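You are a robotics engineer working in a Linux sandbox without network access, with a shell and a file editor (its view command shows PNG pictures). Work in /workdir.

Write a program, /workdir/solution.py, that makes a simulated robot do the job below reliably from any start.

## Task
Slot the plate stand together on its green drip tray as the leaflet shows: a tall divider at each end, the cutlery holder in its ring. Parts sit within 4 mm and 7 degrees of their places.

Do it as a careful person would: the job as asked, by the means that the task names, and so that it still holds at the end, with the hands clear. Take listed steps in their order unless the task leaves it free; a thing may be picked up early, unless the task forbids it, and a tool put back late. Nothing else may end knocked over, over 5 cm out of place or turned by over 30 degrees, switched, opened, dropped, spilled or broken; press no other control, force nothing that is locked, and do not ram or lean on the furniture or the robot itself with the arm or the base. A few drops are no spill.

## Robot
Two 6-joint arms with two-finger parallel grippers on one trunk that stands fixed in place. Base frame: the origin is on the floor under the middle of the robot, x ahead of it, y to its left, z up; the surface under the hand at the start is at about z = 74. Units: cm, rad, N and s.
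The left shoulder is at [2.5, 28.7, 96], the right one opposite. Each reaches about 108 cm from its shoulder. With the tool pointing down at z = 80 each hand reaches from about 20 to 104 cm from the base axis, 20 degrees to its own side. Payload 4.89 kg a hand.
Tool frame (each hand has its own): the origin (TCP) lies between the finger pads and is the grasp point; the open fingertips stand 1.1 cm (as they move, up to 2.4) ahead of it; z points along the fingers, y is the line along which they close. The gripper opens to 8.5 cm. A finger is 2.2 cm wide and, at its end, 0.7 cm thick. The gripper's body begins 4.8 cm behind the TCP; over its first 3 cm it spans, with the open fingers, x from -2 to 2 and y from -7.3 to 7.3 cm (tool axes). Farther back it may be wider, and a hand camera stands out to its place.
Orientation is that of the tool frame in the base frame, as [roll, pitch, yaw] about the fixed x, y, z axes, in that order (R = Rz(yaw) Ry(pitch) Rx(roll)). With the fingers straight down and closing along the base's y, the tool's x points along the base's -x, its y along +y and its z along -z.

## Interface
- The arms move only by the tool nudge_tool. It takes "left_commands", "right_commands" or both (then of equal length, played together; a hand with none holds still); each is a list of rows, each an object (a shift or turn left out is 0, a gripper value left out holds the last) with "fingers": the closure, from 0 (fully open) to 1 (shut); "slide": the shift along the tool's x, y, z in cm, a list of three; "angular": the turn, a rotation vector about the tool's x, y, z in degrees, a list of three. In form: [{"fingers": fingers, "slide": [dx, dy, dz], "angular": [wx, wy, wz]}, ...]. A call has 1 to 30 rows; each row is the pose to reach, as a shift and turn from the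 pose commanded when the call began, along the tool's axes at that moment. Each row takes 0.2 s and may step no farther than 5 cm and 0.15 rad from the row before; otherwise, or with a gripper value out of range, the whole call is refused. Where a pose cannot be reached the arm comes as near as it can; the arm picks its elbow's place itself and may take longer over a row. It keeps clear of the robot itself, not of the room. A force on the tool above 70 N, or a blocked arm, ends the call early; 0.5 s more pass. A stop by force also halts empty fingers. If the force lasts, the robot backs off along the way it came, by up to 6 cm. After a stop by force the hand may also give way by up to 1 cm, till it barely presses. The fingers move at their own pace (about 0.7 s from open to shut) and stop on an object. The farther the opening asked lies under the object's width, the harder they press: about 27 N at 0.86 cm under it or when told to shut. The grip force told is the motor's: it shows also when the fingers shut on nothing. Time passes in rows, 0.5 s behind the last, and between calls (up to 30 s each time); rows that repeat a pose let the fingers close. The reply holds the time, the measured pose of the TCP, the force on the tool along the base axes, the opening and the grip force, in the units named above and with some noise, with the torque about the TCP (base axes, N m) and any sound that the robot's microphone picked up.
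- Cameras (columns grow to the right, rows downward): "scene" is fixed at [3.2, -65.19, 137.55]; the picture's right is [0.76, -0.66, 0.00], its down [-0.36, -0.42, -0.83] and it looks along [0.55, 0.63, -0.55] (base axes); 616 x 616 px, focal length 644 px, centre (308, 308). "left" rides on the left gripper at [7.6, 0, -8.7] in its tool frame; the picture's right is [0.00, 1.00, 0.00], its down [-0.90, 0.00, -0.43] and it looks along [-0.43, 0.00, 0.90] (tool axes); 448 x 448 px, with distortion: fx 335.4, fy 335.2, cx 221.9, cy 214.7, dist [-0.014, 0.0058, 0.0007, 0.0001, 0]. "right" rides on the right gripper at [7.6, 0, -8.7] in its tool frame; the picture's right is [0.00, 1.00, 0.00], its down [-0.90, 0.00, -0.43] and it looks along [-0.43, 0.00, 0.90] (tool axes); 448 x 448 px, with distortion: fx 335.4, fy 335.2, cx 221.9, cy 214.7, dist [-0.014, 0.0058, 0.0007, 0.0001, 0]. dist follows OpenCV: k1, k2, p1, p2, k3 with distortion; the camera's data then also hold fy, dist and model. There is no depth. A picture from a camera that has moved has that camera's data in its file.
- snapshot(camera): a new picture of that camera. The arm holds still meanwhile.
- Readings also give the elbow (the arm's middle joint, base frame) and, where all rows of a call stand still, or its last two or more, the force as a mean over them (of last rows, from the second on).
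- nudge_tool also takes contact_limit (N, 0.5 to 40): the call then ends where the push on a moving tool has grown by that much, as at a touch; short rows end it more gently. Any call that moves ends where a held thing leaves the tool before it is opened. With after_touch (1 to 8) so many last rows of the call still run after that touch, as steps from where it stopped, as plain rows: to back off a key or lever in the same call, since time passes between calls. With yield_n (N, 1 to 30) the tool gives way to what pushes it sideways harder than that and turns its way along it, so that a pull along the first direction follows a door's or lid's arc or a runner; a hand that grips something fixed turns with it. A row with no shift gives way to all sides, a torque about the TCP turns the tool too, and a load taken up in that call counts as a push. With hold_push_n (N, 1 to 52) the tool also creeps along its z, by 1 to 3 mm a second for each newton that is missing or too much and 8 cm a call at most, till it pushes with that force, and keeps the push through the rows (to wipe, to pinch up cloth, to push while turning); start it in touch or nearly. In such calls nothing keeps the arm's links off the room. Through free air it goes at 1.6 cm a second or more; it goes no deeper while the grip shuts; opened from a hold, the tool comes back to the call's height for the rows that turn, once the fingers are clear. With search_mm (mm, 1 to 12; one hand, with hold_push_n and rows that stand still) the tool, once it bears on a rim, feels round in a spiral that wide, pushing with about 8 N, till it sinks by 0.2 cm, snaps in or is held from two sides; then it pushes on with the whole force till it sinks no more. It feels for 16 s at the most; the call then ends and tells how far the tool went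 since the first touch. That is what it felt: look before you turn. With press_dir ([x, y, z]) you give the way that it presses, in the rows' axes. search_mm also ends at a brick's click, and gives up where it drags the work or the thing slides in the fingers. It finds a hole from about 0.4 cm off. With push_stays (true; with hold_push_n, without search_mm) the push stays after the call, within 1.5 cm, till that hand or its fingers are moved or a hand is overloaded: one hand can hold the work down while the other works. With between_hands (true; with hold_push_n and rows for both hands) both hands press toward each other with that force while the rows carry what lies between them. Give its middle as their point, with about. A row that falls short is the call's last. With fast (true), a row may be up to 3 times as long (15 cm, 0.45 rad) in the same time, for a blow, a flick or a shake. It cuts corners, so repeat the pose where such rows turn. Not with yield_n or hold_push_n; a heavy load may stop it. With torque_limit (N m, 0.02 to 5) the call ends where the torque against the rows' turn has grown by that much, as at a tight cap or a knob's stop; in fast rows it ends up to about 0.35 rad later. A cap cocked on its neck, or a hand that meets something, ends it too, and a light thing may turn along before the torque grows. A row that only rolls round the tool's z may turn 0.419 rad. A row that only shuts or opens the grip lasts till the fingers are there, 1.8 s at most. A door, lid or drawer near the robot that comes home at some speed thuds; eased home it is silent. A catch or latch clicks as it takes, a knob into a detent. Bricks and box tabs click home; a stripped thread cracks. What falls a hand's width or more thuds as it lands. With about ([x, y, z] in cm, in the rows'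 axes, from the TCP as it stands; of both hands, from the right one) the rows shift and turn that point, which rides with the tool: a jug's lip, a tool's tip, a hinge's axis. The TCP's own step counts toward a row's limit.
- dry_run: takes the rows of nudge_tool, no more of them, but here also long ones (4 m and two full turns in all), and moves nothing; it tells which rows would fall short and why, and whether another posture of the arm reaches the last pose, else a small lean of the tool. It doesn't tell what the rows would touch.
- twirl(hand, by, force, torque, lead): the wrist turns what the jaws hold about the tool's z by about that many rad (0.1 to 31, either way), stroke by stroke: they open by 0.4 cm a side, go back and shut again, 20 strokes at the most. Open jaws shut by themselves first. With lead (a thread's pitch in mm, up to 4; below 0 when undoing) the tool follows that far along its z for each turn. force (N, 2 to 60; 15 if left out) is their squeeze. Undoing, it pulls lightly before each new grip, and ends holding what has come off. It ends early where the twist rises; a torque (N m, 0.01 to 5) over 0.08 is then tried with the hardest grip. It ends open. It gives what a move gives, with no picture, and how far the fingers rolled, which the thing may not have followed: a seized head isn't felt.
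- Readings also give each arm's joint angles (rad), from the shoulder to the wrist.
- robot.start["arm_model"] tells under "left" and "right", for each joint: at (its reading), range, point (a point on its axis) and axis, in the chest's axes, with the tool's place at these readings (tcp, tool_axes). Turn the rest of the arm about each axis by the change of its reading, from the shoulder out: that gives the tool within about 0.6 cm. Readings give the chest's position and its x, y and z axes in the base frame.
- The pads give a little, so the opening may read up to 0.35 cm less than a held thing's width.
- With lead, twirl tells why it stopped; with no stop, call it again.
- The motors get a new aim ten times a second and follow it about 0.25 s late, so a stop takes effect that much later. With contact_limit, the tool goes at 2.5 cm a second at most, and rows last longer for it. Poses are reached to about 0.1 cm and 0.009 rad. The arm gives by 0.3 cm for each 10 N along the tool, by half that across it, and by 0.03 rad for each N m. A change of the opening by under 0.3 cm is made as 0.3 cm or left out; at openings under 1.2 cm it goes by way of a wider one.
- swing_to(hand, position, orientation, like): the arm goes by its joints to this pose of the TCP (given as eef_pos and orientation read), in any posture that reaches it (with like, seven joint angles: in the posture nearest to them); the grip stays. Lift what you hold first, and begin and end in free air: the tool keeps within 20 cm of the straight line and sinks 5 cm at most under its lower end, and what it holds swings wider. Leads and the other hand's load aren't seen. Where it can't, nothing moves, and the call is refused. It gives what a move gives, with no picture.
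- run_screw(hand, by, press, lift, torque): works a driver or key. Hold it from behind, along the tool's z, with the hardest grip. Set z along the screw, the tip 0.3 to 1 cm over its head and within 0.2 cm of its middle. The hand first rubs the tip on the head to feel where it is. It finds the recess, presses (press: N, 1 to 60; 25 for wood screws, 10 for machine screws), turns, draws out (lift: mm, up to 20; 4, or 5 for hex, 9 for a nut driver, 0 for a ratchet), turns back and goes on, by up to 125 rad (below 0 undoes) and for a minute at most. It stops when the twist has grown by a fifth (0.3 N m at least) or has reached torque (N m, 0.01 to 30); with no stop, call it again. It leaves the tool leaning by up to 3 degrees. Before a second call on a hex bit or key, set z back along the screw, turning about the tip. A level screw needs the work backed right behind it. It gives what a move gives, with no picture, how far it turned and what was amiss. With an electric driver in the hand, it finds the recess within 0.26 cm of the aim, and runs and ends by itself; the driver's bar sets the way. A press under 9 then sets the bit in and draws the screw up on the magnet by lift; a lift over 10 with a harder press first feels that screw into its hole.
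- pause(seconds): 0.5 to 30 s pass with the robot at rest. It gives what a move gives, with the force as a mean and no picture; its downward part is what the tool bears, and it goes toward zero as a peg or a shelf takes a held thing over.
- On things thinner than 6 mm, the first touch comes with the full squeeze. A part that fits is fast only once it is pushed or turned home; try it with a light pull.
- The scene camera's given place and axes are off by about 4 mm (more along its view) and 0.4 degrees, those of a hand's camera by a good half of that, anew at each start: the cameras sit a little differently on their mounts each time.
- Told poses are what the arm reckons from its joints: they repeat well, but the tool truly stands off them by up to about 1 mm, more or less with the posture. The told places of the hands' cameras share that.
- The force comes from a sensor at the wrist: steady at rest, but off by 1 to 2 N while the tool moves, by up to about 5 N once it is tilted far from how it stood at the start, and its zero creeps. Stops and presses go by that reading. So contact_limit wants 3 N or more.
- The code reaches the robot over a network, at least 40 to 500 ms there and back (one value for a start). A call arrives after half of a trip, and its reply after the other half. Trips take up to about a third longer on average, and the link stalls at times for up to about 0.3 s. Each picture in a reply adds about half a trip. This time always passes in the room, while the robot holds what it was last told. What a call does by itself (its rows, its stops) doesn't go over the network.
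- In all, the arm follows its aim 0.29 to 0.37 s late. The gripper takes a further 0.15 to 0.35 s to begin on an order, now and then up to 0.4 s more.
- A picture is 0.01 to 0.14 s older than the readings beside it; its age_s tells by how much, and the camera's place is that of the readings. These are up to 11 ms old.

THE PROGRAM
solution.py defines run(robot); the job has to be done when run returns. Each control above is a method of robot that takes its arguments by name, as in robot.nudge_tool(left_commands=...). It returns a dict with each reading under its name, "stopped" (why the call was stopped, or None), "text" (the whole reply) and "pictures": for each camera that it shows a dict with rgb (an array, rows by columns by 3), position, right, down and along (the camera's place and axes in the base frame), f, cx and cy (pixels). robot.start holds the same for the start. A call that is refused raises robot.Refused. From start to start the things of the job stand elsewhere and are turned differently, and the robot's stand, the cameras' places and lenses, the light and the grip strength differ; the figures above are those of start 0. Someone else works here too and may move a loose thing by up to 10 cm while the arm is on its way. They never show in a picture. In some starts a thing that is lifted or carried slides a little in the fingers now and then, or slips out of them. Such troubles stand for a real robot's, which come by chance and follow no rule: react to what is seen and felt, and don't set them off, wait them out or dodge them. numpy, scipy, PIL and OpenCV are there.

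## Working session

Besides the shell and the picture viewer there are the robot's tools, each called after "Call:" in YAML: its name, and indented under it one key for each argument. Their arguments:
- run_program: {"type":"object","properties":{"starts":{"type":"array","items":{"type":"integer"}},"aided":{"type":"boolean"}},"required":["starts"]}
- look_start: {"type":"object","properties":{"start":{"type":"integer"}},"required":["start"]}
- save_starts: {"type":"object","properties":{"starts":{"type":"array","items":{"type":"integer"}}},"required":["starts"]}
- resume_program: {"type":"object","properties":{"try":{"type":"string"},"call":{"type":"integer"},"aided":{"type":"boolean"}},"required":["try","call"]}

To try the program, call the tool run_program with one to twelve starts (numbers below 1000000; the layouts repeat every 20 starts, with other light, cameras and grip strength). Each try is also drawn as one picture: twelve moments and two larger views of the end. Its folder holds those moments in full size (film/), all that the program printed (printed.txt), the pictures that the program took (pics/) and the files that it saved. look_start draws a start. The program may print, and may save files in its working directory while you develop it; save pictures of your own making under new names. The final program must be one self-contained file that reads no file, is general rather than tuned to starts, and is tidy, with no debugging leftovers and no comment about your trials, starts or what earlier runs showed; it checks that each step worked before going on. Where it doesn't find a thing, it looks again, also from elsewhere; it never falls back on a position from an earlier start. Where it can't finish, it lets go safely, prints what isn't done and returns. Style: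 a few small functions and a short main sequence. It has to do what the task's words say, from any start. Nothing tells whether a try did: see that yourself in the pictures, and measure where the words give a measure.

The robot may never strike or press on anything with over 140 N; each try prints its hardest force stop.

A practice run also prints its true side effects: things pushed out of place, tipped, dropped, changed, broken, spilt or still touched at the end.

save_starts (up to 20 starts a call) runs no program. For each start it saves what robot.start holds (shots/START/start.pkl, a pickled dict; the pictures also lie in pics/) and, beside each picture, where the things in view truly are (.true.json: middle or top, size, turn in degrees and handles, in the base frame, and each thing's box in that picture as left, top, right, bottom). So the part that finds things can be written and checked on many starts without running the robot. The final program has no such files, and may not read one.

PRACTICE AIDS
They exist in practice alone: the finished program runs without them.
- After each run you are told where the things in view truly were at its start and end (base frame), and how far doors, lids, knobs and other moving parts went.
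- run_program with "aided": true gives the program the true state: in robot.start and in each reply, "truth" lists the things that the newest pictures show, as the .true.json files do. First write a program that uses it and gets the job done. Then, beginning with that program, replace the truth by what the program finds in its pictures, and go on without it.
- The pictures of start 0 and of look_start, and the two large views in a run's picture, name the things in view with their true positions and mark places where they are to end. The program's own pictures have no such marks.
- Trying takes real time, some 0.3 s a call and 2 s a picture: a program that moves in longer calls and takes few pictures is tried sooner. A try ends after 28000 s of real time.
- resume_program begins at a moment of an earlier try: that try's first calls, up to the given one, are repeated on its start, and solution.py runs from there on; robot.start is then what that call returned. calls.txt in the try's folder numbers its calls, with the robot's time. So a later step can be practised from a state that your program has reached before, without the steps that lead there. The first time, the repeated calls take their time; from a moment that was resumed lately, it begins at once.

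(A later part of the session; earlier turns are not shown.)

```bash
cd /workdir; cut -c1-210 runs/011_start5/log.txt
```

```text
[21 22s] calibrate right 5 True [68.81 -7.   75.07] [  0.   0. -90.] [  0.01   0.02 -90.13] [ 0.15  0.18 -0.15] [ 0.1  -0.15 -0.16]
[39 42s] calibrate left 5 True [68.91 -7.06 75.22] [  0.   0. -90.] [  0.02   0.01 -89.91] [-0.03  0.11  0.33] [ 0.04  0.03 -0.  ]
[39 42s]    best rail n=1 views=10 ev=544 share=0.61 moved [0.02 0.   0.03] 0.2deg ERR [ 0.01  0.01 -0.1 ] yaw -90.0 tilt 0 
[39 42s]    best rail n=1 views=10 ev=555 share=0.65 moved [0.   0.   0.02] 0.0deg ERR [ 0.02  0.03 -0.11] yaw -90.0 tilt 0 
[39 42s]    best tall divider n=1 views=10 ev=367 share=0.73 moved [ 0.02 -0.    0.03] 0.1deg ERR [-0.04 -0.02 -0.06] yaw -90.0 tilt 0 
[39 42s]    best tall divider n=1 views=10 ev=280 share=0.76 moved [0.   0.03 0.  ] 0.1deg ERR [-0.02 -0.01 -0.09] yaw -90.0 tilt 0 
[39 42s]    best low divider n=1 views=10 ev=289 share=0.72 moved [-0.01 -0.01  0.02] 0.1deg ERR [ 0.05  0.01 -0.06] yaw -90.0 tilt 0 
[39 42s]    best low divider n=1 views=10 ev=290 share=0.80 moved [-0.  0. -0.] 0.1deg ERR [ 0.07 -0.   -0.07] yaw -90.0 tilt 0 
[39 42s]    best low divider n=1 views=10 ev=290 share=0.80 moved [ 0.01 -0.01  0.01] 0.1deg ERR [ 0.07 -0.01 -0.07] yaw -90.0 tilt 0 
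[39 42s]    best low divider n=1 views=10 ev=285 share=0.82 moved [-0.   -0.03  0.01] 0.1deg ERR [ 0.05  0.   -0.06] yaw -90.0 tilt 0 
[39 42s]    best low divider n=1 views=10 ev=259 share=0.82 moved [0.01 0.04 0.01] 0.2deg ERR [ 0.13 -0.   -0.06] yaw -90.0 tilt 0 
[39 42s]    best low divider n=1 views=10 ev=205 share=0.86 moved [-0.02  0.06 -0.  ] 0.1deg ERR [ 0.15  0.02 -0.07] yaw -90.0 tilt 0 
[39 42s]    best cutlery holder n=12 views=5 ev=87 share=0.53 moved [-0.95 -1.06 -0.42] 71.2deg ERR [-0.02 -0.04 -0.08] yaw -170.0 tilt 0 
[39 42s] detect cutlery holder 5 views [ 31.11 -16.86   0.01] [   1.   -0. -151.] ERR [-0.02 -0.04 -0.08] yaw -170.0 tilt 0 2.0s
[39 42s] ===== rail [-3.6  4.5  0.4]
[40 42s] plan rail ('right', 'w', 1.0, 'tip', array([ 0. ,  0.8, -0. ]), 'z', array([ 0.,  0., -1.]), 'x', array([1., 0., 0.]), 0.05) 0.2s
[44 55s]    best rail n=1 views=1 ev=60 share=0.75 moved [ 0.15 -0.18  0.  ] 0.0deg ERR [-0.17 -0.14 -0.1 ] yaw -90.0 tilt 0 
[54 71s]    best rail n=6 views=2 ev=54 share=0.66 moved [-0.12 -0.13  0.01] 0.9deg ERR [-0.09 -0.04  0.05] yaw -90.0 tilt 0 
[56 75s]    stop stopped in row 8 (right hand): the force on the tool changed by as much as was asked; the  [-0.6, 0.1, 1.0] [-0.1, 0.1, -0.8] []
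[57 77s] PRINT the rail did not enter its seat; trying again
[62 79s]    best rail n=6 views=2 ev=59 share=0.67 moved [-0.09 -0.02  0.07] 0.7deg ERR [-0.15  0.09  0.05] yaw -89.0 tilt 1 
[64 83s]    stop stopped in row 10 (right hand): the force on the tool changed by as much as was asked; the [-0.7, 0.1, 0.8] [-0.2, 0.1, 0.9] []
[64 83s]    withdraw right part at [-3.71  4.48  0.6 ] gap 1.0
[70 88s]    best rail n=2 views=2 ev=186 share=0.77 moved [-0.16 -0.    0.3 ] 1.0deg ERR [-0.12  0.14  0.17] yaw -90.0 tilt 0 
[70 88s] ===== rail [-3.6 -4.5  0.4]
[71 88s] plan rail ('right', 'w', 1.0, 'tip', array([-0. ,  0.8,  0. ]), 'z', array([ 0.,  0., -1.]), 'x', array([1., 0., 0.]), 0.05) 0.2s
[75 95s]    best rail n=1 views=1 ev=58 share=0.73 moved [-0.05 -0.18 -0.  ] 0.0deg ERR [-0.16  0.08 -0.11] yaw -90.0 tilt 0 
[84 110s]    best rail n=6 views=2 ev=58 share=0.69 moved [ 0.11 -0.12  0.02] 1.1deg ERR [-0.12 -0.1   0.01] yaw -90.0 tilt 0 
[86 114s]    stop stopped in row 10 (right hand): the force on the tool changed by as much as was asked; the [-0.8, 0.4, 0.9] [-0.1, -0.1, 0.7] []
[86 114s]    withdraw right part at [-3.58 -4.51  0.5 ] gap 1.0
[92 119s]    best rail n=2 views=2 ev=188 share=0.78 moved [-0.19 -0.02  0.26] 1.5deg ERR [-0.15  0.09  0.13] yaw -90.0 tilt 0 
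[92 119s] ===== tall divider [-14.1   0.    1.2]
[93 119s] plan tall divider ('right', 'w', 0.8, 'tip', array([-0. ,  6.9, -0. ]), 'z', array([ 0., -0., -1.]), 'x', array([-0., -1.,  0.]), 0.3) 0.2s
[97 127s]    best tall divider n=1 views=1 ev=39 share=0.92 moved [-0.07  0.1   0.  ] 0.1deg ERR [ 0.06  0.04 -0.06] yaw -90.0 tilt 0 
[108 145s]    best tall divider n=6 views=2 ev=83 share=0.81 moved [ 0.04 -0.04  0.04] 0.4deg ERR [ 0.08  0.02 -0.04] yaw -90.0 tilt 0 
[110 151s]    stop stopped in row 17 (right hand): the force on the tool changed by as much as was asked; the [-0.5, 0.0, 0.4] [0.0, 0.0, 0.5] []
[110 151s]    withdraw right part at [-14.08   0.06   1.26] gap 0.8
[116 156s]    best tall divider n=2 views=2 ev=118 share=0.87 moved [0.01 0.03 0.06] 0.3deg ERR [-0.01  0.02 -0.01] yaw -90.0 tilt 0 
[116 156s] ===== tall divider [6.9 0.  1.2]
[117 156s] plan tall divider ('right', 'w', 0.8, 'tip', array([-0. ,  6.9,  0. ]), 'z', array([-0.,  0., -1.]), 'x', array([-0., -1., -0.]), 0.3) 0.2s
[120 163s]    best tall divider n=1 views=1 ev=38 share=0.89 moved [-0.05  0.06  0.  ] 0.0deg ERR [ 0.04  0.03 -0.09] yaw -90.0 tilt 0 
[129 178s]    best tall divider n=6 views=2 ev=81 share=0.79 moved [ 0.06 -0.04  0.08] 0.5deg ERR [-0.07 -0.04 -0.02] yaw -90.0 tilt 0 
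[132 185s]    stop stopped in row 17 (right hand): the force on the tool changed by as much as was asked; the [-0.6, 0.2, 1.2] [0.1, 0.2, 0.9] []
[132 185s]    withdraw right part at [ 6.9  -0.01  1.25] gap 0.8
[139 191s]    best tall divider n=2 views=2 ev=130 share=0.88 moved [ 0.   -0.01  0.07] 0.4deg ERR [-0.01 -0.07 -0.01] yaw -90.0 tilt 0 
[139 191s] ===== low divider [3.9 0.  1.2]
[140 191s]    dry left  row 4, 5 (row 4: the arm would meet the other arm; short by 4.7 cm and 0.0 rad; no clear posture reaches the l
[141 191s]    dry right row 1, 2, 3, 4 (row 1: the arm would meet the other arm; short by 17.0 cm and 0.0 rad; another posture of the 
[142 191s]    dry left  row 4, 5 (row 4: the arm would meet the other arm; short by 4.7 cm and 0.0 rad; no clear posture reaches the l
[143 191s]    dry right row 1, 2, 3, 4 (row 1: the arm would meet the other arm; short by 16.8 cm and 0.0 rad; another posture of the 
[144 191s]    dry left  row 4, 5 (row 4: the arm would meet the other arm; short by 4.7 cm and 0.0 rad; no clear posture reaches the l
[145 191s]    dry right row 1, 2, 3, 4 (row 1: the arm would meet the other arm; short by 17.2 cm and 0.0 rad; another posture of the 
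[146 191s]    dry left  row 4, 5 (row 4: the arm would meet the other arm; short by 4.6 cm and 0.0 rad; no clear posture reaches the l
[147 191s]    dry right row 1, 2, 3, 4 (row 1: the arm would meet the other arm; short by 16.6 cm and 0.0 rad; another posture of the 
[148 191s]    dry left  row 4, 5 (row 4: the arm would meet the other arm; short by 4.2 cm and 0.0 rad; no clear posture reaches the l
[149 191s]    dry right row 1, 2, 3, 4 (row 1: the arm would meet the other arm; short by 17.6 cm and 0.087 rad; another posture of th
[150 191s]    dry left  row 4, 5 (row 4: the arm would meet the other arm; short by 4.2 cm and 0.0 rad; no clear posture reaches the l
[151 191s]    dry right row 1, 2, 3, 4 (row 1: the arm would meet the other arm; short by 15.6 cm and 0.07 rad; another posture of the
[152 191s]    dry left  row 4, 5 (row 4: the arm would meet the other arm; short by 4.7 cm and 0.0 rad; no clear posture reaches the l
[153 191s]    dry right row 1, 2, 3, 4 (row 1: the arm would meet the other arm; short by 17.0 cm and 0.0 rad; another posture of the 
[154 191s]    dry left  row 4, 5 (row 4: the arm would meet the other arm; short by 4.6 cm and 0.0 rad; no clear posture reaches the l
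[155 191s]    dry left  row 4, 5 (row 4: the arm would meet the other arm; short by 3.3 cm and 0.0 rad; no clear posture reaches the l
[156 191s]    dry right row 1, 2, 3, 4 (row 1: the arm would meet the other arm; short by 16.4 cm and 0.0 rad; another posture of the 
[157 191s]    dry right row 1, 2, 3, 4 (row 1: the arm would meet the other arm; short by 18.9 cm and 0.192 rad; another posture of th
[158 191s]    dry left  row 4, 5 (row 4: the arm would meet the other arm; short by 4.7 cm and 0.0 rad; no clear posture reaches the l
[159 191s]    dry right row 1, 2, 3, 4 (row 1: the arm would meet the other arm; short by 16.6 cm and 0.0 rad; another posture of the 
[160 191s]    dry left  row 4, 5 (row 4: the arm would meet the other arm; short by 4.6 cm and 0.0 rad; no clear posture reaches the l
[161 191s]    dry right row 1, 2, 3, 4 (row 1: the arm would meet the other arm; short by 17.4 cm and 0.087 rad; another posture of th
[162 191s]    dry left  row 4, 5 (row 4: the arm would meet the other arm; short by 4.6 cm and 0.0 rad; no clear posture reaches the l
[163 191s]    dry left  row 4, 5 (row 4: the arm would meet the other arm; short by 4.2 cm and 0.0 rad; no clear posture reaches the l
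[164 191s]    dry left  row 4, 5 (row 4: the arm would meet the other arm; short by 4.2 cm and 0.0 rad; no clear posture reaches the l
[165 191s]    dry right row 1, 2, 3, 4 (row 1: the arm would meet the other arm; short by 15.9 cm and 0.087 rad; another posture of th
[166 191s]    dry right row 1, 2, 3, 4 (row 1: the arm would meet the other arm; short by 17.4 cm and 0.087 rad; another posture of th
[167 191s]    dry right row 1, 2, 3, 4 (row 1: the arm would meet the other arm; short by 17.5 cm and 0.0 rad; another posture of the 
[168 191s]    dry left  row 4, 5 (row 4: the arm would meet the other arm; short by 4.3 cm and 0.0 rad; no clear posture reaches the l
[169 191s]    dry left  row 4, 5 (row 4: the arm would meet the other arm; short by 3.8 cm and 0.0 rad; no clear posture reaches the l
[170 191s]    dry left  row 4, 5 (row 4: the arm would meet the other arm; short by 4.2 cm and 0.0 rad; no clear posture reaches the l
[171 191s]    dry right row 1, 2, 3, 4 (row 1: the arm would meet the other arm; short by 16.5 cm and 0.0 rad; another posture of the 
[172 191s]    dry right row 1, 2, 3, 4 (row 1: the arm would meet the other arm; short by 18.2 cm and 0.087 rad; another posture of th
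[173 191s]    dry right row 1, 2, 3, 4 (row 1: the arm would meet the other arm; short by 15.4 cm and 0.07 rad; another posture of the
[174 191s]    dry left  row 4, 5 (row 4: the arm would meet the other arm; short by 3.4 cm and 0.0 rad; no clear posture reaches the l
[175 191s]    dry left  row 4, 5 (row 4: the arm would meet the other arm; short by 3.3 cm and 0.0 rad; no clear posture reaches the l
[176 191s]    dry right row 1, 2, 3, 4 (row 1: the arm would meet the other arm; short by 18.9 cm and 0.087 rad; another posture of th
[177 191s]    dry right row 1, 2, 3, 4 (row 1: the arm would meet the other arm; short by 18.7 cm and 0.192 rad; another posture of th
[178 191s]    dry left  row 4, 5 (row 4: the arm would meet the other arm; short by 3.0 cm and 0.0 rad; no clear posture reaches the l
[179 191s]    dry left  row 4, 5 (row 4: the arm would meet the other arm; short by 4.6 cm and 0.0 rad; no clear posture reaches the l
[180 191s]    dry left  row 4, 5 (row 4: the arm would meet the other arm; short by 4.7 cm and 0.0 rad; no clear posture reaches the l
[181 191s]    dry right row 1, 2, 3, 4 (row 1: the arm would meet the other arm; short by 19.4 cm and 0.192 rad; another posture of th
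[182 191s]    dry right row 1, 2, 3, 4 (row 1: the arm would meet the other arm; short by 17.2 cm and 0.087 rad; another posture of th
[183 191s]    dry left  row 4, 5 (row 4: the arm would meet the other arm; short by 2.6 cm and 0.0 rad; no clear posture reaches the l
[184 191s]    dry left  row 4, 5 (row 4: the arm would meet the other arm; short by 4.2 cm and 0.0 rad; no clear posture reaches the l
[185 191s]    dry left  row 4, 5 (row 4: the arm would meet the other arm; short by 4.6 cm and 0.0 rad; no clear posture reaches the l
[186 191s]    dry right row 1, 2, 3, 4 (row 1: the arm would meet the other arm; short by 16.8 cm and 0.0 rad; another posture of the 
[187 191s]    dry left  row 4, 5 (row 4: the arm would meet the other arm; short by 4.6 cm and 0.0 rad; no clear posture reaches the l
[188 191s]    dry left  row 4, 5 (row 4: the arm would meet the other arm; short by 5.2 cm and 0.663 rad; no clear posture reaches the
[189 191s]    dry right row 1, 2, 3, 4 (row 1: the arm would meet the other arm; short by 16.6 cm and 1.815 rad; another posture of th
[190 191s]    dry left  row 4, 5 (row 4: the arm would meet the other arm; short by 3.7 cm and 0.0 rad; no clear posture reaches the l
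[191 191s]    dry right row 1, 2, 3, 4 (row 1: the arm would meet the other arm; short by 19.8 cm and 0.314 rad; another posture of th
[192 191s]    dry right row 1, 2, 3, 4 (row 1: the arm would meet the other arm; short by 17.3 cm and 0.0 rad; another posture of the 
[193 191s]    dry right row 1, 2, 3, 4 (row 1: the arm would meet the other arm; short by 15.7 cm and 0.07 rad; another posture of the
[194 191s]    dry right row 1, 2, 3, 4 (row 1: the arm would meet the other arm; short by 16.3 cm and 0.0 rad; another posture of the 
[195 191s]    dry right row 1, 2, 3, 4 (row 1: the arm would meet the other arm; short by 18.3 cm and 0.175 rad; another posture of th
[196 191s]    dry left  row 4, 5 (row 4: the arm would meet the other arm; short by 4.3 cm and 0.0 rad; no clear posture reaches the l
[197 191s]    dry left  row 4, 5 (row 4: the arm would meet the other arm; short by 3.8 cm and 0.0 rad; no clear posture reaches the l
[198 191s]    dry left  row 4, 5 (row 4: the arm would meet the other arm; short by 4.8 cm and 0.0 rad; no clear posture reaches the l
[199 191s]    dry right row 1, 2, 3, 4 (row 1: the arm would meet the other arm; short by 16.3 cm and 0.0 rad; another posture of the 
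[200 191s]    dry left  row 4, 5 (row 4: the arm would meet the other arm; short by 4.7 cm and 0.0 rad; no clear posture reaches the l
[201 191s]    dry left  row 4, 5 (row 4: the arm would meet the other arm; short by 3.4 cm and 0.0 rad; no clear posture reaches the l
[202 191s]    dry right row 1, 2, 3, 4 (row 1: the arm would meet the other arm; short by 18.0 cm and 0.087 rad; another posture of th
[203 191s]    dry right row 1, 2, 3, 4 (row 1: the arm would meet the other arm; short by 17.2 cm and 0.087 rad; another posture of th
[204 191s]    dry right row 1, 2, 3, 4 (row 1: the arm would meet the other arm; short by 16.3 cm and 0.087 rad; another posture of th
[205 191s]    dry left  row 4, 5 (row 4: the arm would meet the other arm; short by 5.5 cm and 0.698 rad; no clear posture reaches the
[206 191s]    dry right row 1, 2, 3, 4 (row 1: the arm would meet the other arm; short by 14.3 cm and 0.14 rad; another posture of the
[207 191s]    dry right row 1, 2, 3, 4 (row 1: the arm would meet the other arm; short by 15.3 cm and 0.07 rad; another posture of the
[208 191s]    dry left  row 4, 5 (row 4: the arm would meet the other arm; short by 3.4 cm and 0.0 rad; no clear posture reaches the l
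[209 191s]    dry left  row 4, 5 (row 4: the arm would meet the other arm; short by 3.8 cm and 0.0 rad; no clear posture reaches the l
[210 191s]    dry left  row 4, 5 (row 4: the arm would meet the other arm; short by 3.0 cm and 0.0 rad; no clear posture reaches the l
< truncated lines 119-175 >
...eft  row 4, 5 (row 4: the arm would meet the other arm; short by 3.5 cm and 0.0 rad; no clear posture reaches the l
[268 191s]    dry left  row 4, 5 (row 4: the arm would meet the other arm; short by 4.6 cm and 0.576 rad; no clear posture reaches the
[269 191s]    dry right row 1, 2, 3, 4 (row 1: the arm would meet the other arm; short by 16.2 cm and 0.0 rad; another posture of the 
[270 191s]    dry right row 1, 2, 3, 4 (row 1: the arm would meet the other arm; short by 17.7 cm and 1.902 rad; another posture of th
[271 191s]    dry left  row 4, 5 (row 4: the arm would meet the other arm; short by 7.7 cm and 0.977 rad; another posture of the arm r
[272 191s]    dry left  row 4, 5 (row 4: the arm would meet the other arm; short by 3.8 cm and 0.0 rad; no clear posture reaches the l
[273 191s]    dry right row 1, 2, 3, 4 (row 1: the arm would meet the other arm; short by 17.1 cm and 1.833 rad; another posture of th
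[274 191s]    dry right row 1, 2, 3, 4 (row 1: the arm would meet the other arm; short by 17.6 cm and 0.0 rad; another posture of the 
[275 191s]    dry left  row 4, 5 (row 4: the arm would meet the other arm; short by 2.7 cm and 0.0 rad; no clear posture reaches the l
[276 191s]    dry left  row 4, 5 (row 4: the arm would meet the other arm; short by 1.8 cm and 0.0 rad; another posture of the arm rea
[277 191s]    dry left  row 4, 5 (row 4: the arm would meet the other arm; short by 2.5 cm and 0.0 rad; no clear posture reaches the l
[278 191s]    dry left  row 4, 5 (row 4: the arm would meet the other arm; short by 3.7 cm and 0.454 rad; no clear posture reaches the
[279 191s]    dry left  row 4, 5 (row 4: the arm would meet the other arm; short by 4.6 cm and 0.0 rad; no clear posture reaches the l
[280 191s]    dry left  row 4, 5 (row 4: the arm would meet the other arm; short by 4.8 cm and 0.0 rad; no clear posture reaches the l
[281 191s]    dry right row 1, 2, 3, 4 (row 1: the arm would meet the other arm; short by 18.3 cm and 1.972 rad; another posture of th
[282 191s]    dry right row 1, 2, 3, 4 (row 1: the arm would meet the other arm; short by 20.0 cm and 0.087 rad; another posture of th
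[283 191s]    dry right row 1, 2, 3, 4 (row 1: the arm would meet the other arm; short by 20.8 cm and 0.314 rad; another posture of th
[284 191s]    dry left  row 4, 5 (row 4: the arm would meet the other arm; short by 4.6 cm and 0.0 rad; no clear posture reaches the l
[285 191s]    dry right row 1, 2, 3, 4 (row 1: the arm would meet the other arm; short by 20.4 cm and 0.192 rad; another posture of th
[286 191s]    dry left  row 4, 5 (row 4: the arm would meet the other arm; short by 3.9 cm and 0.489 rad; no clear posture reaches the
[287 191s]    dry left  row 4, 5 (row 4: the arm would meet the other arm; short by 4.3 cm and 0.0 rad; no clear posture reaches the l
[288 191s]    dry left  row 4, 5 (row 4: the arm would meet the other arm; short by 1.4 cm and 0.0 rad; another posture of the arm rea
[289 191s]    dry left  row 4, 5 (row 4: the arm would meet the other arm; short by 3.5 cm and 0.0 rad; no clear posture reaches the l
[290 191s]    dry right row 1, 2, 3, 4 (row 1: the arm would meet the other arm; short by 17.6 cm and 0.175 rad; another posture of th
[291 191s]    dry right row 1, 2, 3, 4 (row 1: the arm would meet the other arm; short by 16.4 cm and 0.087 rad; another posture of th
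[292 191s]    dry right row 1, 2, 3, 4 (row 1: the arm would meet the other arm; short by 17.6 cm and 1.92 rad; another posture of the
[293 191s]    dry right row 1, 2, 3, 4 (row 1: the arm would meet the other arm; short by 16.9 cm and 0.087 rad; another posture of th
[294 191s]    dry right row 1, 2, 3, 4 (row 1: the arm would meet the other arm; short by 17.0 cm and 0.087 rad; another posture of th
[295 191s]    dry left  row 4, 5 (row 4: the arm would meet the other arm; short by 4.6 cm and 0.0 rad; no clear posture reaches the l
[296 191s]    dry right row 1, 2, 3, 4 (row 1: the arm would meet the other arm; short by 18.8 cm and 0.0 rad; another posture of the 
[297 191s]    dry right row 1, 2, 3, 4 (row 1: the arm would meet the other arm; short by 21.6 cm and 0.314 rad; another posture of th
[298 191s]    dry left  row 4, 5 (row 4: the arm would meet the other arm; short by 3.1 cm and 0.0 rad; no clear posture reaches the l
[299 191s]    dry right row 1, 2, 3, 4 (row 1: the arm would meet the other arm; short by 15.1 cm and 0.157 rad; another posture of th
[300 191s]    dry right row 1, 2, 3, 4 (row 1: the arm would meet the other arm; short by 19.3 cm and 0.087 rad; another posture of th
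[301 191s]    dry left  row 4, 5 (row 4: the arm would meet the other arm; short by 3.5 cm and 0.0 rad; no clear posture reaches the l
[302 191s]    dry left  row 4, 5 (row 4: the arm would meet the other arm; short by 1.8 cm and 0.0 rad; another posture of the arm rea
[303 191s]    dry right row 1, 2, 3, 4 (row 1: the arm would meet the other arm; short by 17.7 cm and 1.885 rad; another posture of th
[304 191s]    dry left  row 4, 5 (row 4: the arm would meet the other arm; short by 4.5 cm and 0.576 rad; no clear posture reaches the
[305 191s]    dry right row 1, 2, 3, 4 (row 1: the arm would meet the other arm; short by 17.7 cm and 1.902 rad; another posture of th
[306 191s]    dry right row 1, 2, 3, 4 (row 1: the arm would meet the other arm; short by 16.0 cm and 0.0 rad; another posture of the 
[307 191s]    dry left  row 4, 5 (row 4: the arm would meet the other arm; short by 3.7 cm and 0.454 rad; no clear posture reaches the
[308 191s]    dry left  row 4, 5 (row 4: the arm would meet the other arm; short by 4.4 cm and 0.541 rad; no clear posture reaches the
[310 191s]    dry right row 1, 2, 3, 4 (row 1: the arm would meet the other arm; short by 18.2 cm and 1.955 rad; another posture of th
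[311 191s]    dry right row 1, 2, 3, 4 (row 1: the arm would meet the other arm; short by 18.3 cm and 1.937 rad; another posture of th
[312 191s]    dry left  row 4, 5 (row 4: the arm would meet the other arm; short by 3.5 cm and 0.0 rad; no clear posture reaches the l
[313 191s]    dry left  row 4, 5 (row 4: the arm would meet the other arm; short by 2.7 cm and 0.0 rad; no clear posture reaches the l
[314 191s]    dry right row 1, 2, 3, 4 (row 1: the arm would meet the other arm; short by 18.8 cm and 0.0 rad; another posture of the 
[315 191s]    dry left  row 4, 5 (row 4: the arm would meet the other arm; short by 2.5 cm and 0.0 rad; no clear posture reaches the l
[316 191s]    dry right row 1, 2, 3, 4 (row 1: the arm would meet the other arm; short by 20.0 cm and 0.087 rad; another posture of th
[317 191s]    dry right row 1, 2, 3, 4 (row 1: the arm would meet the other arm; short by 20.3 cm and 0.192 rad; another posture of th
[318 191s]    dry left  row 4, 5 (row 4: the arm would meet the other arm; short by 1.3 cm and 0.0 rad; another posture of the arm rea
[319 191s]    dry right row 1, 2, 3, 4 (row 1: the arm would meet the other arm; short by 21.5 cm and 0.314 rad; another posture of th
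[319 191s] plan low divider ('left', 'w', 0.8, 'tip', array([-4.5,  4.9,  0. ]), 'z', array([-0.  ,  0.57, -0.82]), 'x', array([ 0.  , -0.82, -0.57]), 3.57) 2.6s
[322 215s]    best low divider n=1 views=1 ev=35 share=0.89 moved [ 0.04 -0.28 -0.  ] 0.0deg ERR [-0.23 -0.04 -0.06] yaw -90.0 tilt 0 
[334 234s]    best low divider n=6 views=2 ev=64 share=0.72 moved [0.07 0.22 0.08] 0.5deg ERR [-0.11 -0.08 -0.01] yaw -90.0 tilt 0 
[338 241s]    withdraw left part at [ 3.96 -0.02  3.52] gap 0.8
[344 247s]    best low divider n=2 views=2 ev=56 share=0.90 moved [ 0.05 -0.05  0.18] 0.7deg ERR [ 0.   -0.05  0.1 ] yaw -90.0 tilt 0 
[344 247s] ===== low divider [0.9 0.  1.2]
[345 247s] plan low divider ('left', 'w', 0.8, 'tip', array([-0. ,  3.9,  0. ]), 'z', array([-0., -0., -1.]), 'x', array([ 0., -1.,  0.]), 0.2) 0.2s
[351 256s]    best low divider n=1 views=1 ev=38 share=0.90 moved [ 0.04 -0.1   0.  ] 0.1deg ERR [-0.03 -0.04 -0.07] yaw -90.0 tilt 0 
[362 275s]    best low divider n=6 views=2 ev=65 share=0.76 moved [0.03 0.1  0.13] 0.5deg ERR [-0.04 -0.   -0.01] yaw -90.0 tilt 0 
[365 281s]    withdraw left part at [0.87 0.02 2.81] gap 0.8
[371 287s]    best low divider n=2 views=2 ev=117 share=0.91 moved [-0.11 -0.01  0.18] 1.0deg ERR [-0.08 -0.06  0.1 ] yaw -90.0 tilt 0 
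[371 287s] ===== low divider [-2.1  0.   1.2]
[372 287s] plan low divider ('left', 'w', 0.8, 'tip', array([-0. ,  3.9, -0. ]), 'z', array([ 0., -0., -1.]), 'x', array([ 0., -1.,  0.]), 0.2) 0.2s
[378 296s]    best low divider n=1 views=1 ev=40 share=0.92 moved [ 0.05 -0.09  0.  ] 0.2deg ERR [-0.02 -0.06 -0.06] yaw -90.0 tilt 0 
[390 317s]    best low divider n=6 views=2 ev=65 share=0.76 moved [0.05 0.01 0.12] 0.4deg ERR [-0.11 -0.08  0.01] yaw -90.0 tilt 0 
[394 324s]    stop stopped in row 13 (left hand): the force on the tool changed by as much as was asked; the  [-1.1, -0.5, -0.6] [-0.8, -0.7, 0.7] []
[394 324s]    withdraw left part at [-2.06  0.02  2.98] gap 0.8
[400 330s]    best low divider n=2 views=2 ev=119 share=0.90 moved [-0.03 -0.04  0.22] 0.9deg ERR [-0.1  -0.03  0.14] yaw -90.0 tilt 0 
[400 330s] ===== low divider [-5.1  0.   1.2]
[401 330s] plan low divider ('left', 'w', 0.8, 'tip', array([-0. ,  3.9,  0. ]), 'z', array([-0., -0., -1.]), 'x', array([ 0., -1.,  0.]), 0.2) 0.2s
[407 339s]    best low divider n=1 views=1 ev=40 share=0.91 moved [ 0.04 -0.07  0.  ] 0.1deg ERR [-0.03 -0.04 -0.06] yaw -90.0 tilt 0 
[419 359s]    best low divider n=6 views=2 ev=67 share=0.77 moved [0.04 0.02 0.15] 0.4deg ERR [-0.08 -0.1   0.03] yaw -90.0 tilt 0 
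[423 368s]    stop stopped in row 17 (left hand): the force on the tool changed by as much as was asked; the  [0.0, -0.3, 1.2] [-0.9, -1.0, 0.9] []
[423 368s]    withdraw left part at [-5.1   0.05  1.41] gap 0.8
[429 373s]    best low divider n=2 views=2 ev=119 share=0.91 moved [-0.08 -0.01  0.23] 1.1deg ERR [-0.06 -0.09  0.15] yaw -90.0 tilt 0 
[429 373s] ===== low divider [-8.1  0.   1.2]
[430 373s] plan low divider ('left', 'w', 0.8, 'tip', array([-0. ,  3.9, -0. ]), 'z', array([ 0., -0., -1.]), 'x', array([-0., -1.,  0.]), 0.2) 0.2s
[435 382s]    best low divider n=1 views=1 ev=39 share=0.90 moved [ 0.06 -0.13  0.  ] 0.1deg ERR [ 0.   -0.06 -0.05] yaw -90.0 tilt 0 
[445 399s]    best low divider n=6 views=2 ev=65 share=0.75 moved [0.02 0.02 0.06] 0.6deg ERR [-0.09 -0.05  0.02] yaw -90.0 tilt 0 
[448 406s]    withdraw left part at [-8.1  -0.02  2.37] gap 0.8
[454 411s]    best low divider n=2 views=2 ev=113 share=0.89 moved [ 0.27 -0.05  0.19] 1.8deg ERR [-0.11 -0.16  0.11] yaw -90.0 tilt 0 
[454 411s] ===== low divider [-11.1   0.    1.2]
[455 411s] plan low divider ('left', 'w', 0.8, 'tip', array([0. , 4.9, 0. ]), 'z', array([ 0., -0., -1.]), 'x', array([ 0., -1.,  0.]), 1.2) 0.8s
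[460 420s]    best low divider n=1 views=1 ev=40 share=0.92 moved [ 0.08 -0.15  0.  ] 0.2deg ERR [ 0.   -0.05 -0.07] yaw -90.0 tilt 0 
[470 439s]    best low divider n=6 views=2 ev=58 share=0.69 moved [0.05 0.01 0.22] 0.4deg ERR [-0.07 -0.03  0.07] yaw -90.0 tilt 0 
[470 439s] PRINT the low divider has turned in the fingers; trying again
[474 444s]    dry right row 1, 2, 3, 4, 5 (row 1: the arm would meet the other arm; short by 3.1 cm and 0.157 rad; another posture of 
[475 444s]    dry right row 1, 2, 3, 4, 5 (row 1: joint 3 at its end (1 is at the shoulder); short by 5.5 cm and 0.314 rad; another po
[476 444s]    dry right row 1, 2, 3, 4 (row 1: joint 3 at its end (1 is at the shoulder); short by 6.2 cm and 0.349 rad; another postu
[477 444s]    dry right row 1, 2, 3, 4, 5 (row 1: the arm would meet the other arm; short by 3.3 cm and 0.175 rad; another posture of 
[478 444s]    dry right row 1, 2, 3, 4 (row 1: joint 3 at its end (1 is at the shoulder); short by 6.6 cm and 0.367 rad; another postu
[479 444s]    dry right row 1, 2, 3, 4, 5 (row 1: joint 3 at its end (1 is at the shoulder); short by 5.8 cm and 0.332 rad; another po
[480 444s]    dry right row 1, 2, 3, 4, 5 (row 1: the arm would meet the other arm; short by 3.4 cm and 0.175 rad; another posture of 
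[481 444s]    dry right row 1, 2, 3, 4, 5 (row 1: joint 3 at its end (1 is at the shoulder); short by 3.1 cm and 0.157 rad; another po
[482 444s] plan low divider ('right', 'w', 0.8, 'tip', array([-4.5,  4.4, -0. ]), 'z', array([ 0.23,  0.74, -0.63]), 'x', array([ 0.25, -0.67, -0.7 ]), 3.38) 0.7s
[487 451s]    best low divider n=6 views=2 ev=64 share=0.65 moved [ 0.06  0.06 -0.04] 0.9deg ERR [ 0.01  0.02 -0.05] yaw -90.0 tilt 20 
[488 451s]    dry right row 1, 3, 4, 5 (row 1: joint 3 at its end (1 is at the shoulder); short by 1.9 cm and 0.14 rad; no clear postu
[489 451s]    dry right row 1, 2, 3, 4, 5 (row 1: joint 3 at its end (1 is at the shoulder); short by 4.2 cm and 0.349 rad; another po
[490 451s]    dry right row 1, 2, 3, 4, 5 (row 1: joint 3 at its end (1 is at the shoulder); short by 4.8 cm and 0.384 rad; another po
[491 451s]    dry right row 1, 3, 4, 5 (row 1: joint 3 at its end (1 is at the shoulder); short by 2.3 cm and 0.175 rad; no clear post
[492 451s]    dry right row 1, 2, 3, 4, 5 (row 1: joint 3 at its end (1 is at the shoulder); short by 5.0 cm and 0.401 rad; another po
[493 451s]    dry right row 1, 2, 3, 4, 5 (row 1: joint 3 at its end (1 is at the shoulder); short by 4.4 cm and 0.367 rad; another po
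[494 451s]    dry right row 1, 3, 4, 5 (row 1: joint 3 at its end (1 is at the shoulder); short by 2.5 cm and 0.192 rad; no clear post
[495 451s]    dry right row 1, 3, 4, 5 (row 1: joint 3 at its end (1 is at the shoulder); short by 2.9 cm and 0.227 rad; another postu
[496 451s] plan low divider ('right', 'w', 0.8, 'tip', array([-4.5,  4.4, -0. ]), 'z', array([ 0.24,  0.73, -0.64]), 'x', array([ 0.26, -0.68, -0.69]), 3.38) 0.7s
[502 464s]    withdraw left part at [ 1.31 -9.95 18.44] gap 0.8
[512 478s]    best low divider n=6 views=2 ev=74 share=0.79 moved [0.05 0.11 0.  ] 0.9deg ERR [ 0.04 -0.04 -0.11] yaw -90.0 tilt 1 
[515 484s]    withdraw right part at [-11.1    0.02   3.57] gap 0.8
[522 490s]    best low divider n=2 views=2 ev=54 share=0.87 moved [0.03 0.08 0.06] 0.9deg ERR [ 0.06 -0.02 -0.02] yaw -90.0 tilt 0 
[522 490s] ===== cutlery holder [13.3  0.   0.4]
[523 490s] plan cutlery holder ('right', 'w', 5.8, 'tip', array([-0.  , -0.  ,  4.55]), 'z', array([ 0.01,  0.  , -1.  ]), 'x', array([-0.01, -1.  , -0.  ]), 0.4) 0.0s
[527 498s]    best cutlery holder n=1 views=1 ev=25 share=0.62 moved [-0.04  0.17 -0.03] 0.5deg ERR [ 0.15 -0.   -0.1 ] yaw -170.0 tilt 0 
[537 516s]    best cutlery holder n=6 views=2 ev=19 share=0.51 moved [-0.24  0.01 -0.45] 3.1deg ERR [-0.01  0.03 -0.57] yaw -109.0 tilt 1 
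[541 523s]    stop stopped in row 10 (right hand): the force on the tool changed by as much as was asked; the [-0.6, -0.3, 0.2] [0.7, 1.1, 0.1] []
[541 523s]    withdraw right part at [13.25  0.04  1.18] gap 5.8
[547 528s]    best cutlery holder n=2 views=2 ev=42 share=0.69 moved [-0.2   0.01 -0.08] 1.4deg ERR [-0.13  0.11 -0.17] yaw -94.0 tilt 0 
[550 536s] cpu 20.404217437
```

```bash
cd /workdir && ls && wc -l src/*.py && cat src/a_geometry.py src/b_kit.py
```

```text
dev
m0.png
m1.png
m2.png
m3.png
pics
runs
shots
solution.py
src
start0
  130 src/a_geometry.py
   86 src/b_kit.py
  285 src/c_vision.py
  102 src/d_arm.py
  110 src/e_plan.py
  255 src/f_job.py
  968 total
"""Slots the plate stand together on its drip tray: rails, tall dividers, low dividers, cutlery holder.

Lengths are in cm, angles in degrees, poses are 4 x 4 matrices. Everything is reckoned in the tray's
frame: the origin lies under the tray's middle, x points to its ring and z up. Parts are found by
fitting their outlines to the edges in the hand cameras' pictures.
"""
from collections import namedtuple
from functools import lru_cache
from itertools import product

import cv2
import numpy as np
from numpy.linalg import inv, norm
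from scipy import ndimage
from scipy.spatial.transform import Rotation

# ---------------------------------------------------------------- geometry


def pose(shift=(0, 0, 0), turn=(0, 0, 0)):
    matrix = np.eye(4)
    matrix[:3, :3] = Rotation.from_rotvec(turn, degrees=True).as_matrix()
    matrix[:3, 3] = shift
    return matrix


def turn_of(matrix):
    return Rotation.from_matrix(matrix[:3, :3]).as_rotvec(degrees=True)


def apart(first, second):
    """The distance and the angle between two poses."""
    way = inv(first) @ second
    return norm(way[:3, 3]), norm(turn_of(way))


def raised(matrix, height):
    return pose([0, 0, height]) @ matrix


def apply(matrix, points):
    return points @ matrix[..., :3, :3].swapaxes(-1, -2) + matrix[..., None, :3, 3]


def unit(vectors):
    return vectors / (norm(vectors, axis=-1, keepdims=True) + 1e-9)


def box(x, y, length, width):
    return np.array([[-1, -1], [1, -1], [1, 1], [-1, 1]]) * [length / 2, width / 2] + [x, y]


def circle(x, y, radius, start=0, stop=350):
    angles = np.radians(np.arange(start, stop + 1, 10))
    return np.c_[x + radius * np.cos(angles), y + radius * np.sin(angles)]


def rounded_box(length, width, radius):
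    corners = box(0, 0, length - 2 * radius, width - 2 * radius)
    return np.vstack([circle(*corner, radius, 180 + 90 * i, 270 + 90 * i) for i, corner in enumerate(corners)])


def samples(outline, spacing):
    """Evenly spread points on a closed outline, and its direction at each."""
    ring = np.vstack([outline, outline[:1]])
    steps = np.diff(ring, axis=0)
    run = np.r_[0, np.cumsum(norm(steps, axis=1))]
    at = np.arange(spacing / 2, run[-1], spacing)
    side = np.searchsorted(run, at) - 1
    directions = unit(steps[side])
    return ring[side] + directions * (at - run[side])[:, None], directions


class Shape:
    """Flat outlines in x and y, pulled out along z from bottom to top."""

    def __init__(self, outlines, bottom, top, spacing=0.4, radius=None):
        corners = np.vstack(outlines)
        self.low, self.high = np.r_[corners.min(0), bottom], np.r_[corners.max(0), top]
        self.middle, self.radius = (self.low + self.high) / 2, radius
        self.cell, self.origin = spacing / 10, self.low[:2] - 2 * spacing
        inside = np.zeros(((self.high[:2] + 2 * spacing - self.origin) / self.cell).astype(int)[::-1], np.uint8)
        cv2.fillPoly(inside, [np.round((o - self.origin) / self.cell).astype(np.int32) for o in outlines], 1)
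        outer, inner = (cv2.distanceTransform(mask, cv2.DIST_L2, 5) for mask in (1 - inside, inside))
        self.field = (outer - np.maximum(inner - 1, 0)).T * self.cell
        points, directions = map(np.vstack, zip(*(samples(outline, spacing) for outline in outlines)))
        layers = [np.c_[points, np.full(len(points), z)] for z in np.linspace(bottom, top, 2 + int((top - bottom) / spacing))]
        self.skin, self.rims = np.vstack(layers), np.vstack([layers[-1], layers[0]])
        self.tangents = np.tile(np.c_[directions, np.zeros(len(points))], (2, 1))

    def distance(self, points):
        """Signed distance of points from the shape."""
        cells = (points[..., :2] - self.origin) / self.cell
        near = np.clip(cells, 0, np.array(self.field.shape) - 1)
        flat = self.field[tuple(np.moveaxis(np.round(near).astype(int), -1, 0))] + norm(cells - near, axis=-1) * self.cell
        deep = np.abs(points[..., 2] - self.middle[2]) - (self.high[2] - self.middle[2])
        return np.minimum(np.maximum(flat, deep), 0) + np.hypot(np.maximum(flat, 0), np.maximum(deep, 0))

    def hides(self, points, eye, margin):
        """Which points are hidden from the eye by the shape, grown by the margin."""
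        rays = eye - points + 1e-9
        ends = (self.low - margin - points) / rays, (self.high + margin - points) / rays
        first, last = np.minimum(*ends).max(1).clip(min=0), np.maximum(*ends).min(1).clip(max=1)
        hit = first < last
        along = np.linspace(first[hit], last[hit], 16)[..., None]
        hit[hit] = (self.distance(points[hit] + along * rays[hit]) < margin + 0.01).any(0)
        return hit

    def edges(self, eye):
        """Points and directions of the edges; a round shape adds its two flanks as the eye sees them."""
        if not self.radius:
            return self.rims, self.tangents
        spread = np.arccos(self.radius / max(norm(eye[:2]), self.radius))
        heights = np.arange(self.low[2] + 0.3, self.high[2], 0.4)
        flanks = np.array([[self.radius * np.cos(a), self.radius * np.sin(a), z]
                           for a in np.arctan2(eye[1], eye[0]) + np.array([-spread, spread]) for z in heights])
        return np.vstack([self.rims, flanks]), np.vstack([self.tangents, np.tile([0, 0, 1], (len(flanks), 1))])


def clearance(points, solids, enough=3.0):
    """How far each point is from the nearest of the (shape, pose) solids, counted up to enough."""
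    room = np.full(points.shape[:-1], enough)
    for shape, place in solids:
        local = (points - place[:3, 3]) @ place[:3, :3]
        near = (np.abs(local - shape.middle) < shape.high - shape.middle + enough).all(-1)
        if near.any():
            room[near] = np.minimum(room[near], shape.distance(local[near]))
    return room


# ---------------------------------------------------------------- the kit and the hands

HERE = np.eye(4)
BOARD_HEIGHT = 75.2


def divider(height):
    angles = np.radians(np.arange(0, 91, 5))
    shoulder = np.c_[7.5 * np.cos(angles) ** 0.58, height - 3.5 + 3.5 * np.sin(angles) ** 0.62]
    half = np.vstack([[[3.95, 0], [3.95, 1.8], [5.05, 1.8], [5.05, 0], [7.5, 0]], shoulder[:-1]])
    return Shape([np.vstack([half, [[0, height]], half[::-1] * [-1, 1]])], -0.4, 0.4)


def rail():
    slot = np.array([[0.65, 4.4], [0.45, 4.2], [0.45, 2.6], [-0.45, 2.6], [-0.45, 4.2], [-0.65, 4.4]])
    slots = [slot + [x, 0] for x in np.arange(10.5, -11, -3)]
    return Shape([np.vstack([[[-12.3, 4.4], [-12.3, 0], [12.3, 0], [12.3, 4.4]], *slots])], -0.5, 0.5)


def standing(x, y, z, heading):
    return pose([x, y, z], [0, 0, heading]) @ pose(turn=[90, 0, 0])


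def both(value):
    return -value, value


RAIL, TALL, LOW = rail(), divider(11.5), divider(7.5)
HOLDER = Shape([circle(0, 0, 2.9)], 0, 9.5, radius=2.9)
NAMES = {RAIL: 'rail', TALL: 'tall divider', LOW: 'low divider', HOLDER: 'cutlery holder'}
SEAT_DEPTH = {RAIL: 1.3, TALL: 3.6, LOW: 3.6, HOLDER: 1.4}

# The places of the parts in the finished stand, in the leaflet's order, and in the board's racks.
SEATS = [(RAIL, standing(-3.6, y, 0.4, 0)) for y in (4.5, -4.5)] \
    + [(TALL, standing(x, 0, 1.2, 90)) for x in (-14.1, 6.9)] \
    + [(LOW, standing(x, 0, 1.2, 90)) for x in np.arange(3.9, -12, -3)] \
    + [(HOLDER, pose([13.3, 0, 0.4]))]
RACKS = [(RAIL, standing(0, y, 0, 0)) for y in (-13.5, -18)] \
    + [(TALL, standing(x, 2, 0, 90)) for x in (22.5, 27)] \
    + [(LOW, standing(x, -2, 0, 90)) for x in range(-21, -37, -3)]

BOARD = Shape([box(0, -4, 76, 34)], -1.2, 0, 1)
RIM = Shape([rounded_box(34.9, 17.4, 1.35), rounded_box(34.5, 17, 1.15)], 0, 1.6, 0.6)
RING = Shape([circle(13.3, 0, 3.43), circle(13.3, 0, 3)], 0, 1.8)
GUIDES = Shape([box(x - 3.6, y + side, 2, 0.35) for x, y, side in product(both(9), both(4.5), both(0.88))]
               + [box(x - 3.6, y, 0.35, 1.6) for x, y in product(both(12.6), both(4.5))], 0, 1.7)
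BLOCKS = [Shape([box(x, y, 3, 0.8) for x, y in product(both(14), both(9.3))]
                + [box(x, 0, 0.8, 3) for x in both(18.05)], 0, 1),
          Shape([box(x, place[1, 3] + side, 2, 0.5) for (_, place), x, side in product(RACKS[:2], both(9), both(0.8))], 0, 1.4),
          Shape([box(place[0, 3] + side, place[1, 3], 0.45, 2) for (_, place), side in product(RACKS[2:], both(0.68))], 0, 2.6)]
FLOOR, TABLE = Shape([rounded_box(34.5, 17, 1.15)], 0, 0.4, 2), Shape([box(0, 0, 200, 120)], -20, -1.2, 10)
LANDMARKS = [(shape, HERE) for shape in (BOARD, RIM, RING, GUIDES)]
FIXTURES = [(shape, HERE) for shape in (*BLOCKS, FLOOR, TABLE)]
LEAFLET_SPACE = (Shape([np.array([[15, -2], [60, -2], [60, 28], [23, 28]])], -55, 8, 2), standing(0, 0, 0, 90))

CAMERA = pose([7.6, 0, -8.7], [0, -25.5, 0]) @ pose(turn=[0, 0, 90])
WRIST = [(Shape([circle(0, 0, 3.9)], -20, -7.8, 1.5), HERE), (Shape([circle(0, 0, 6)], -30, -20, 2), HERE),
         (Shape([box(0, 0, 3, 3)], -3, 0, 1), CAMERA)]
WIDE_OPEN = 8.5


def fingertip(gap):
    """How far the fingertips stand ahead of the tool's origin."""
    return np.sqrt(5.7 ** 2 - (gap / 2 - 0.67) ** 2) - 3.3


@lru_cache(None)
def gripper(gap):
    """The solids of a hand in its tool frame: fingers, their links, palm, wrist and camera."""
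    side, tip = gap / 2, fingertip(gap)
    finger = np.array([[0, 0], [0.7, 0], [0.7, -0.6], [1.35, -0.6], [1.35, -3.8], [1.75, -4.15], [3, -4.5],
                       [3, -5.2], [0.2, -5.2], [0.2, -3.8], [0, -3.8]]) + [side, tip]
    links = np.array([[0.6 + 0.3 * side, -4.8], finger[8], [side + 3.4, tip - 5.2], [6 + 0.3 * side, -6.2 + 0.4 * side],
                      [6.2 + 0.2 * side, -7 - 0.5 * side], [3.9, -9.2]])
    across = standing(0, 0, 0, 90)
    return [(Shape([finger, finger * [-1, 1]], -1.1, 1.1), across),
            (Shape([np.vstack([links, links[::-1] * [-1, 1]])], -1.9, 1.9, 0.7), across), *WRIST]


@lru_cache(None)
def hand_points(gap):
    """Points on a hand's surface, and the room that each needs around it."""
    pieces = [apply(place, shape.skin) for shape, place in gripper(gap)]
    return np.vstack(pieces), np.repeat([0.14, 0.4, 1, 1.5, 1], [len(piece) for piece in pieces])
```

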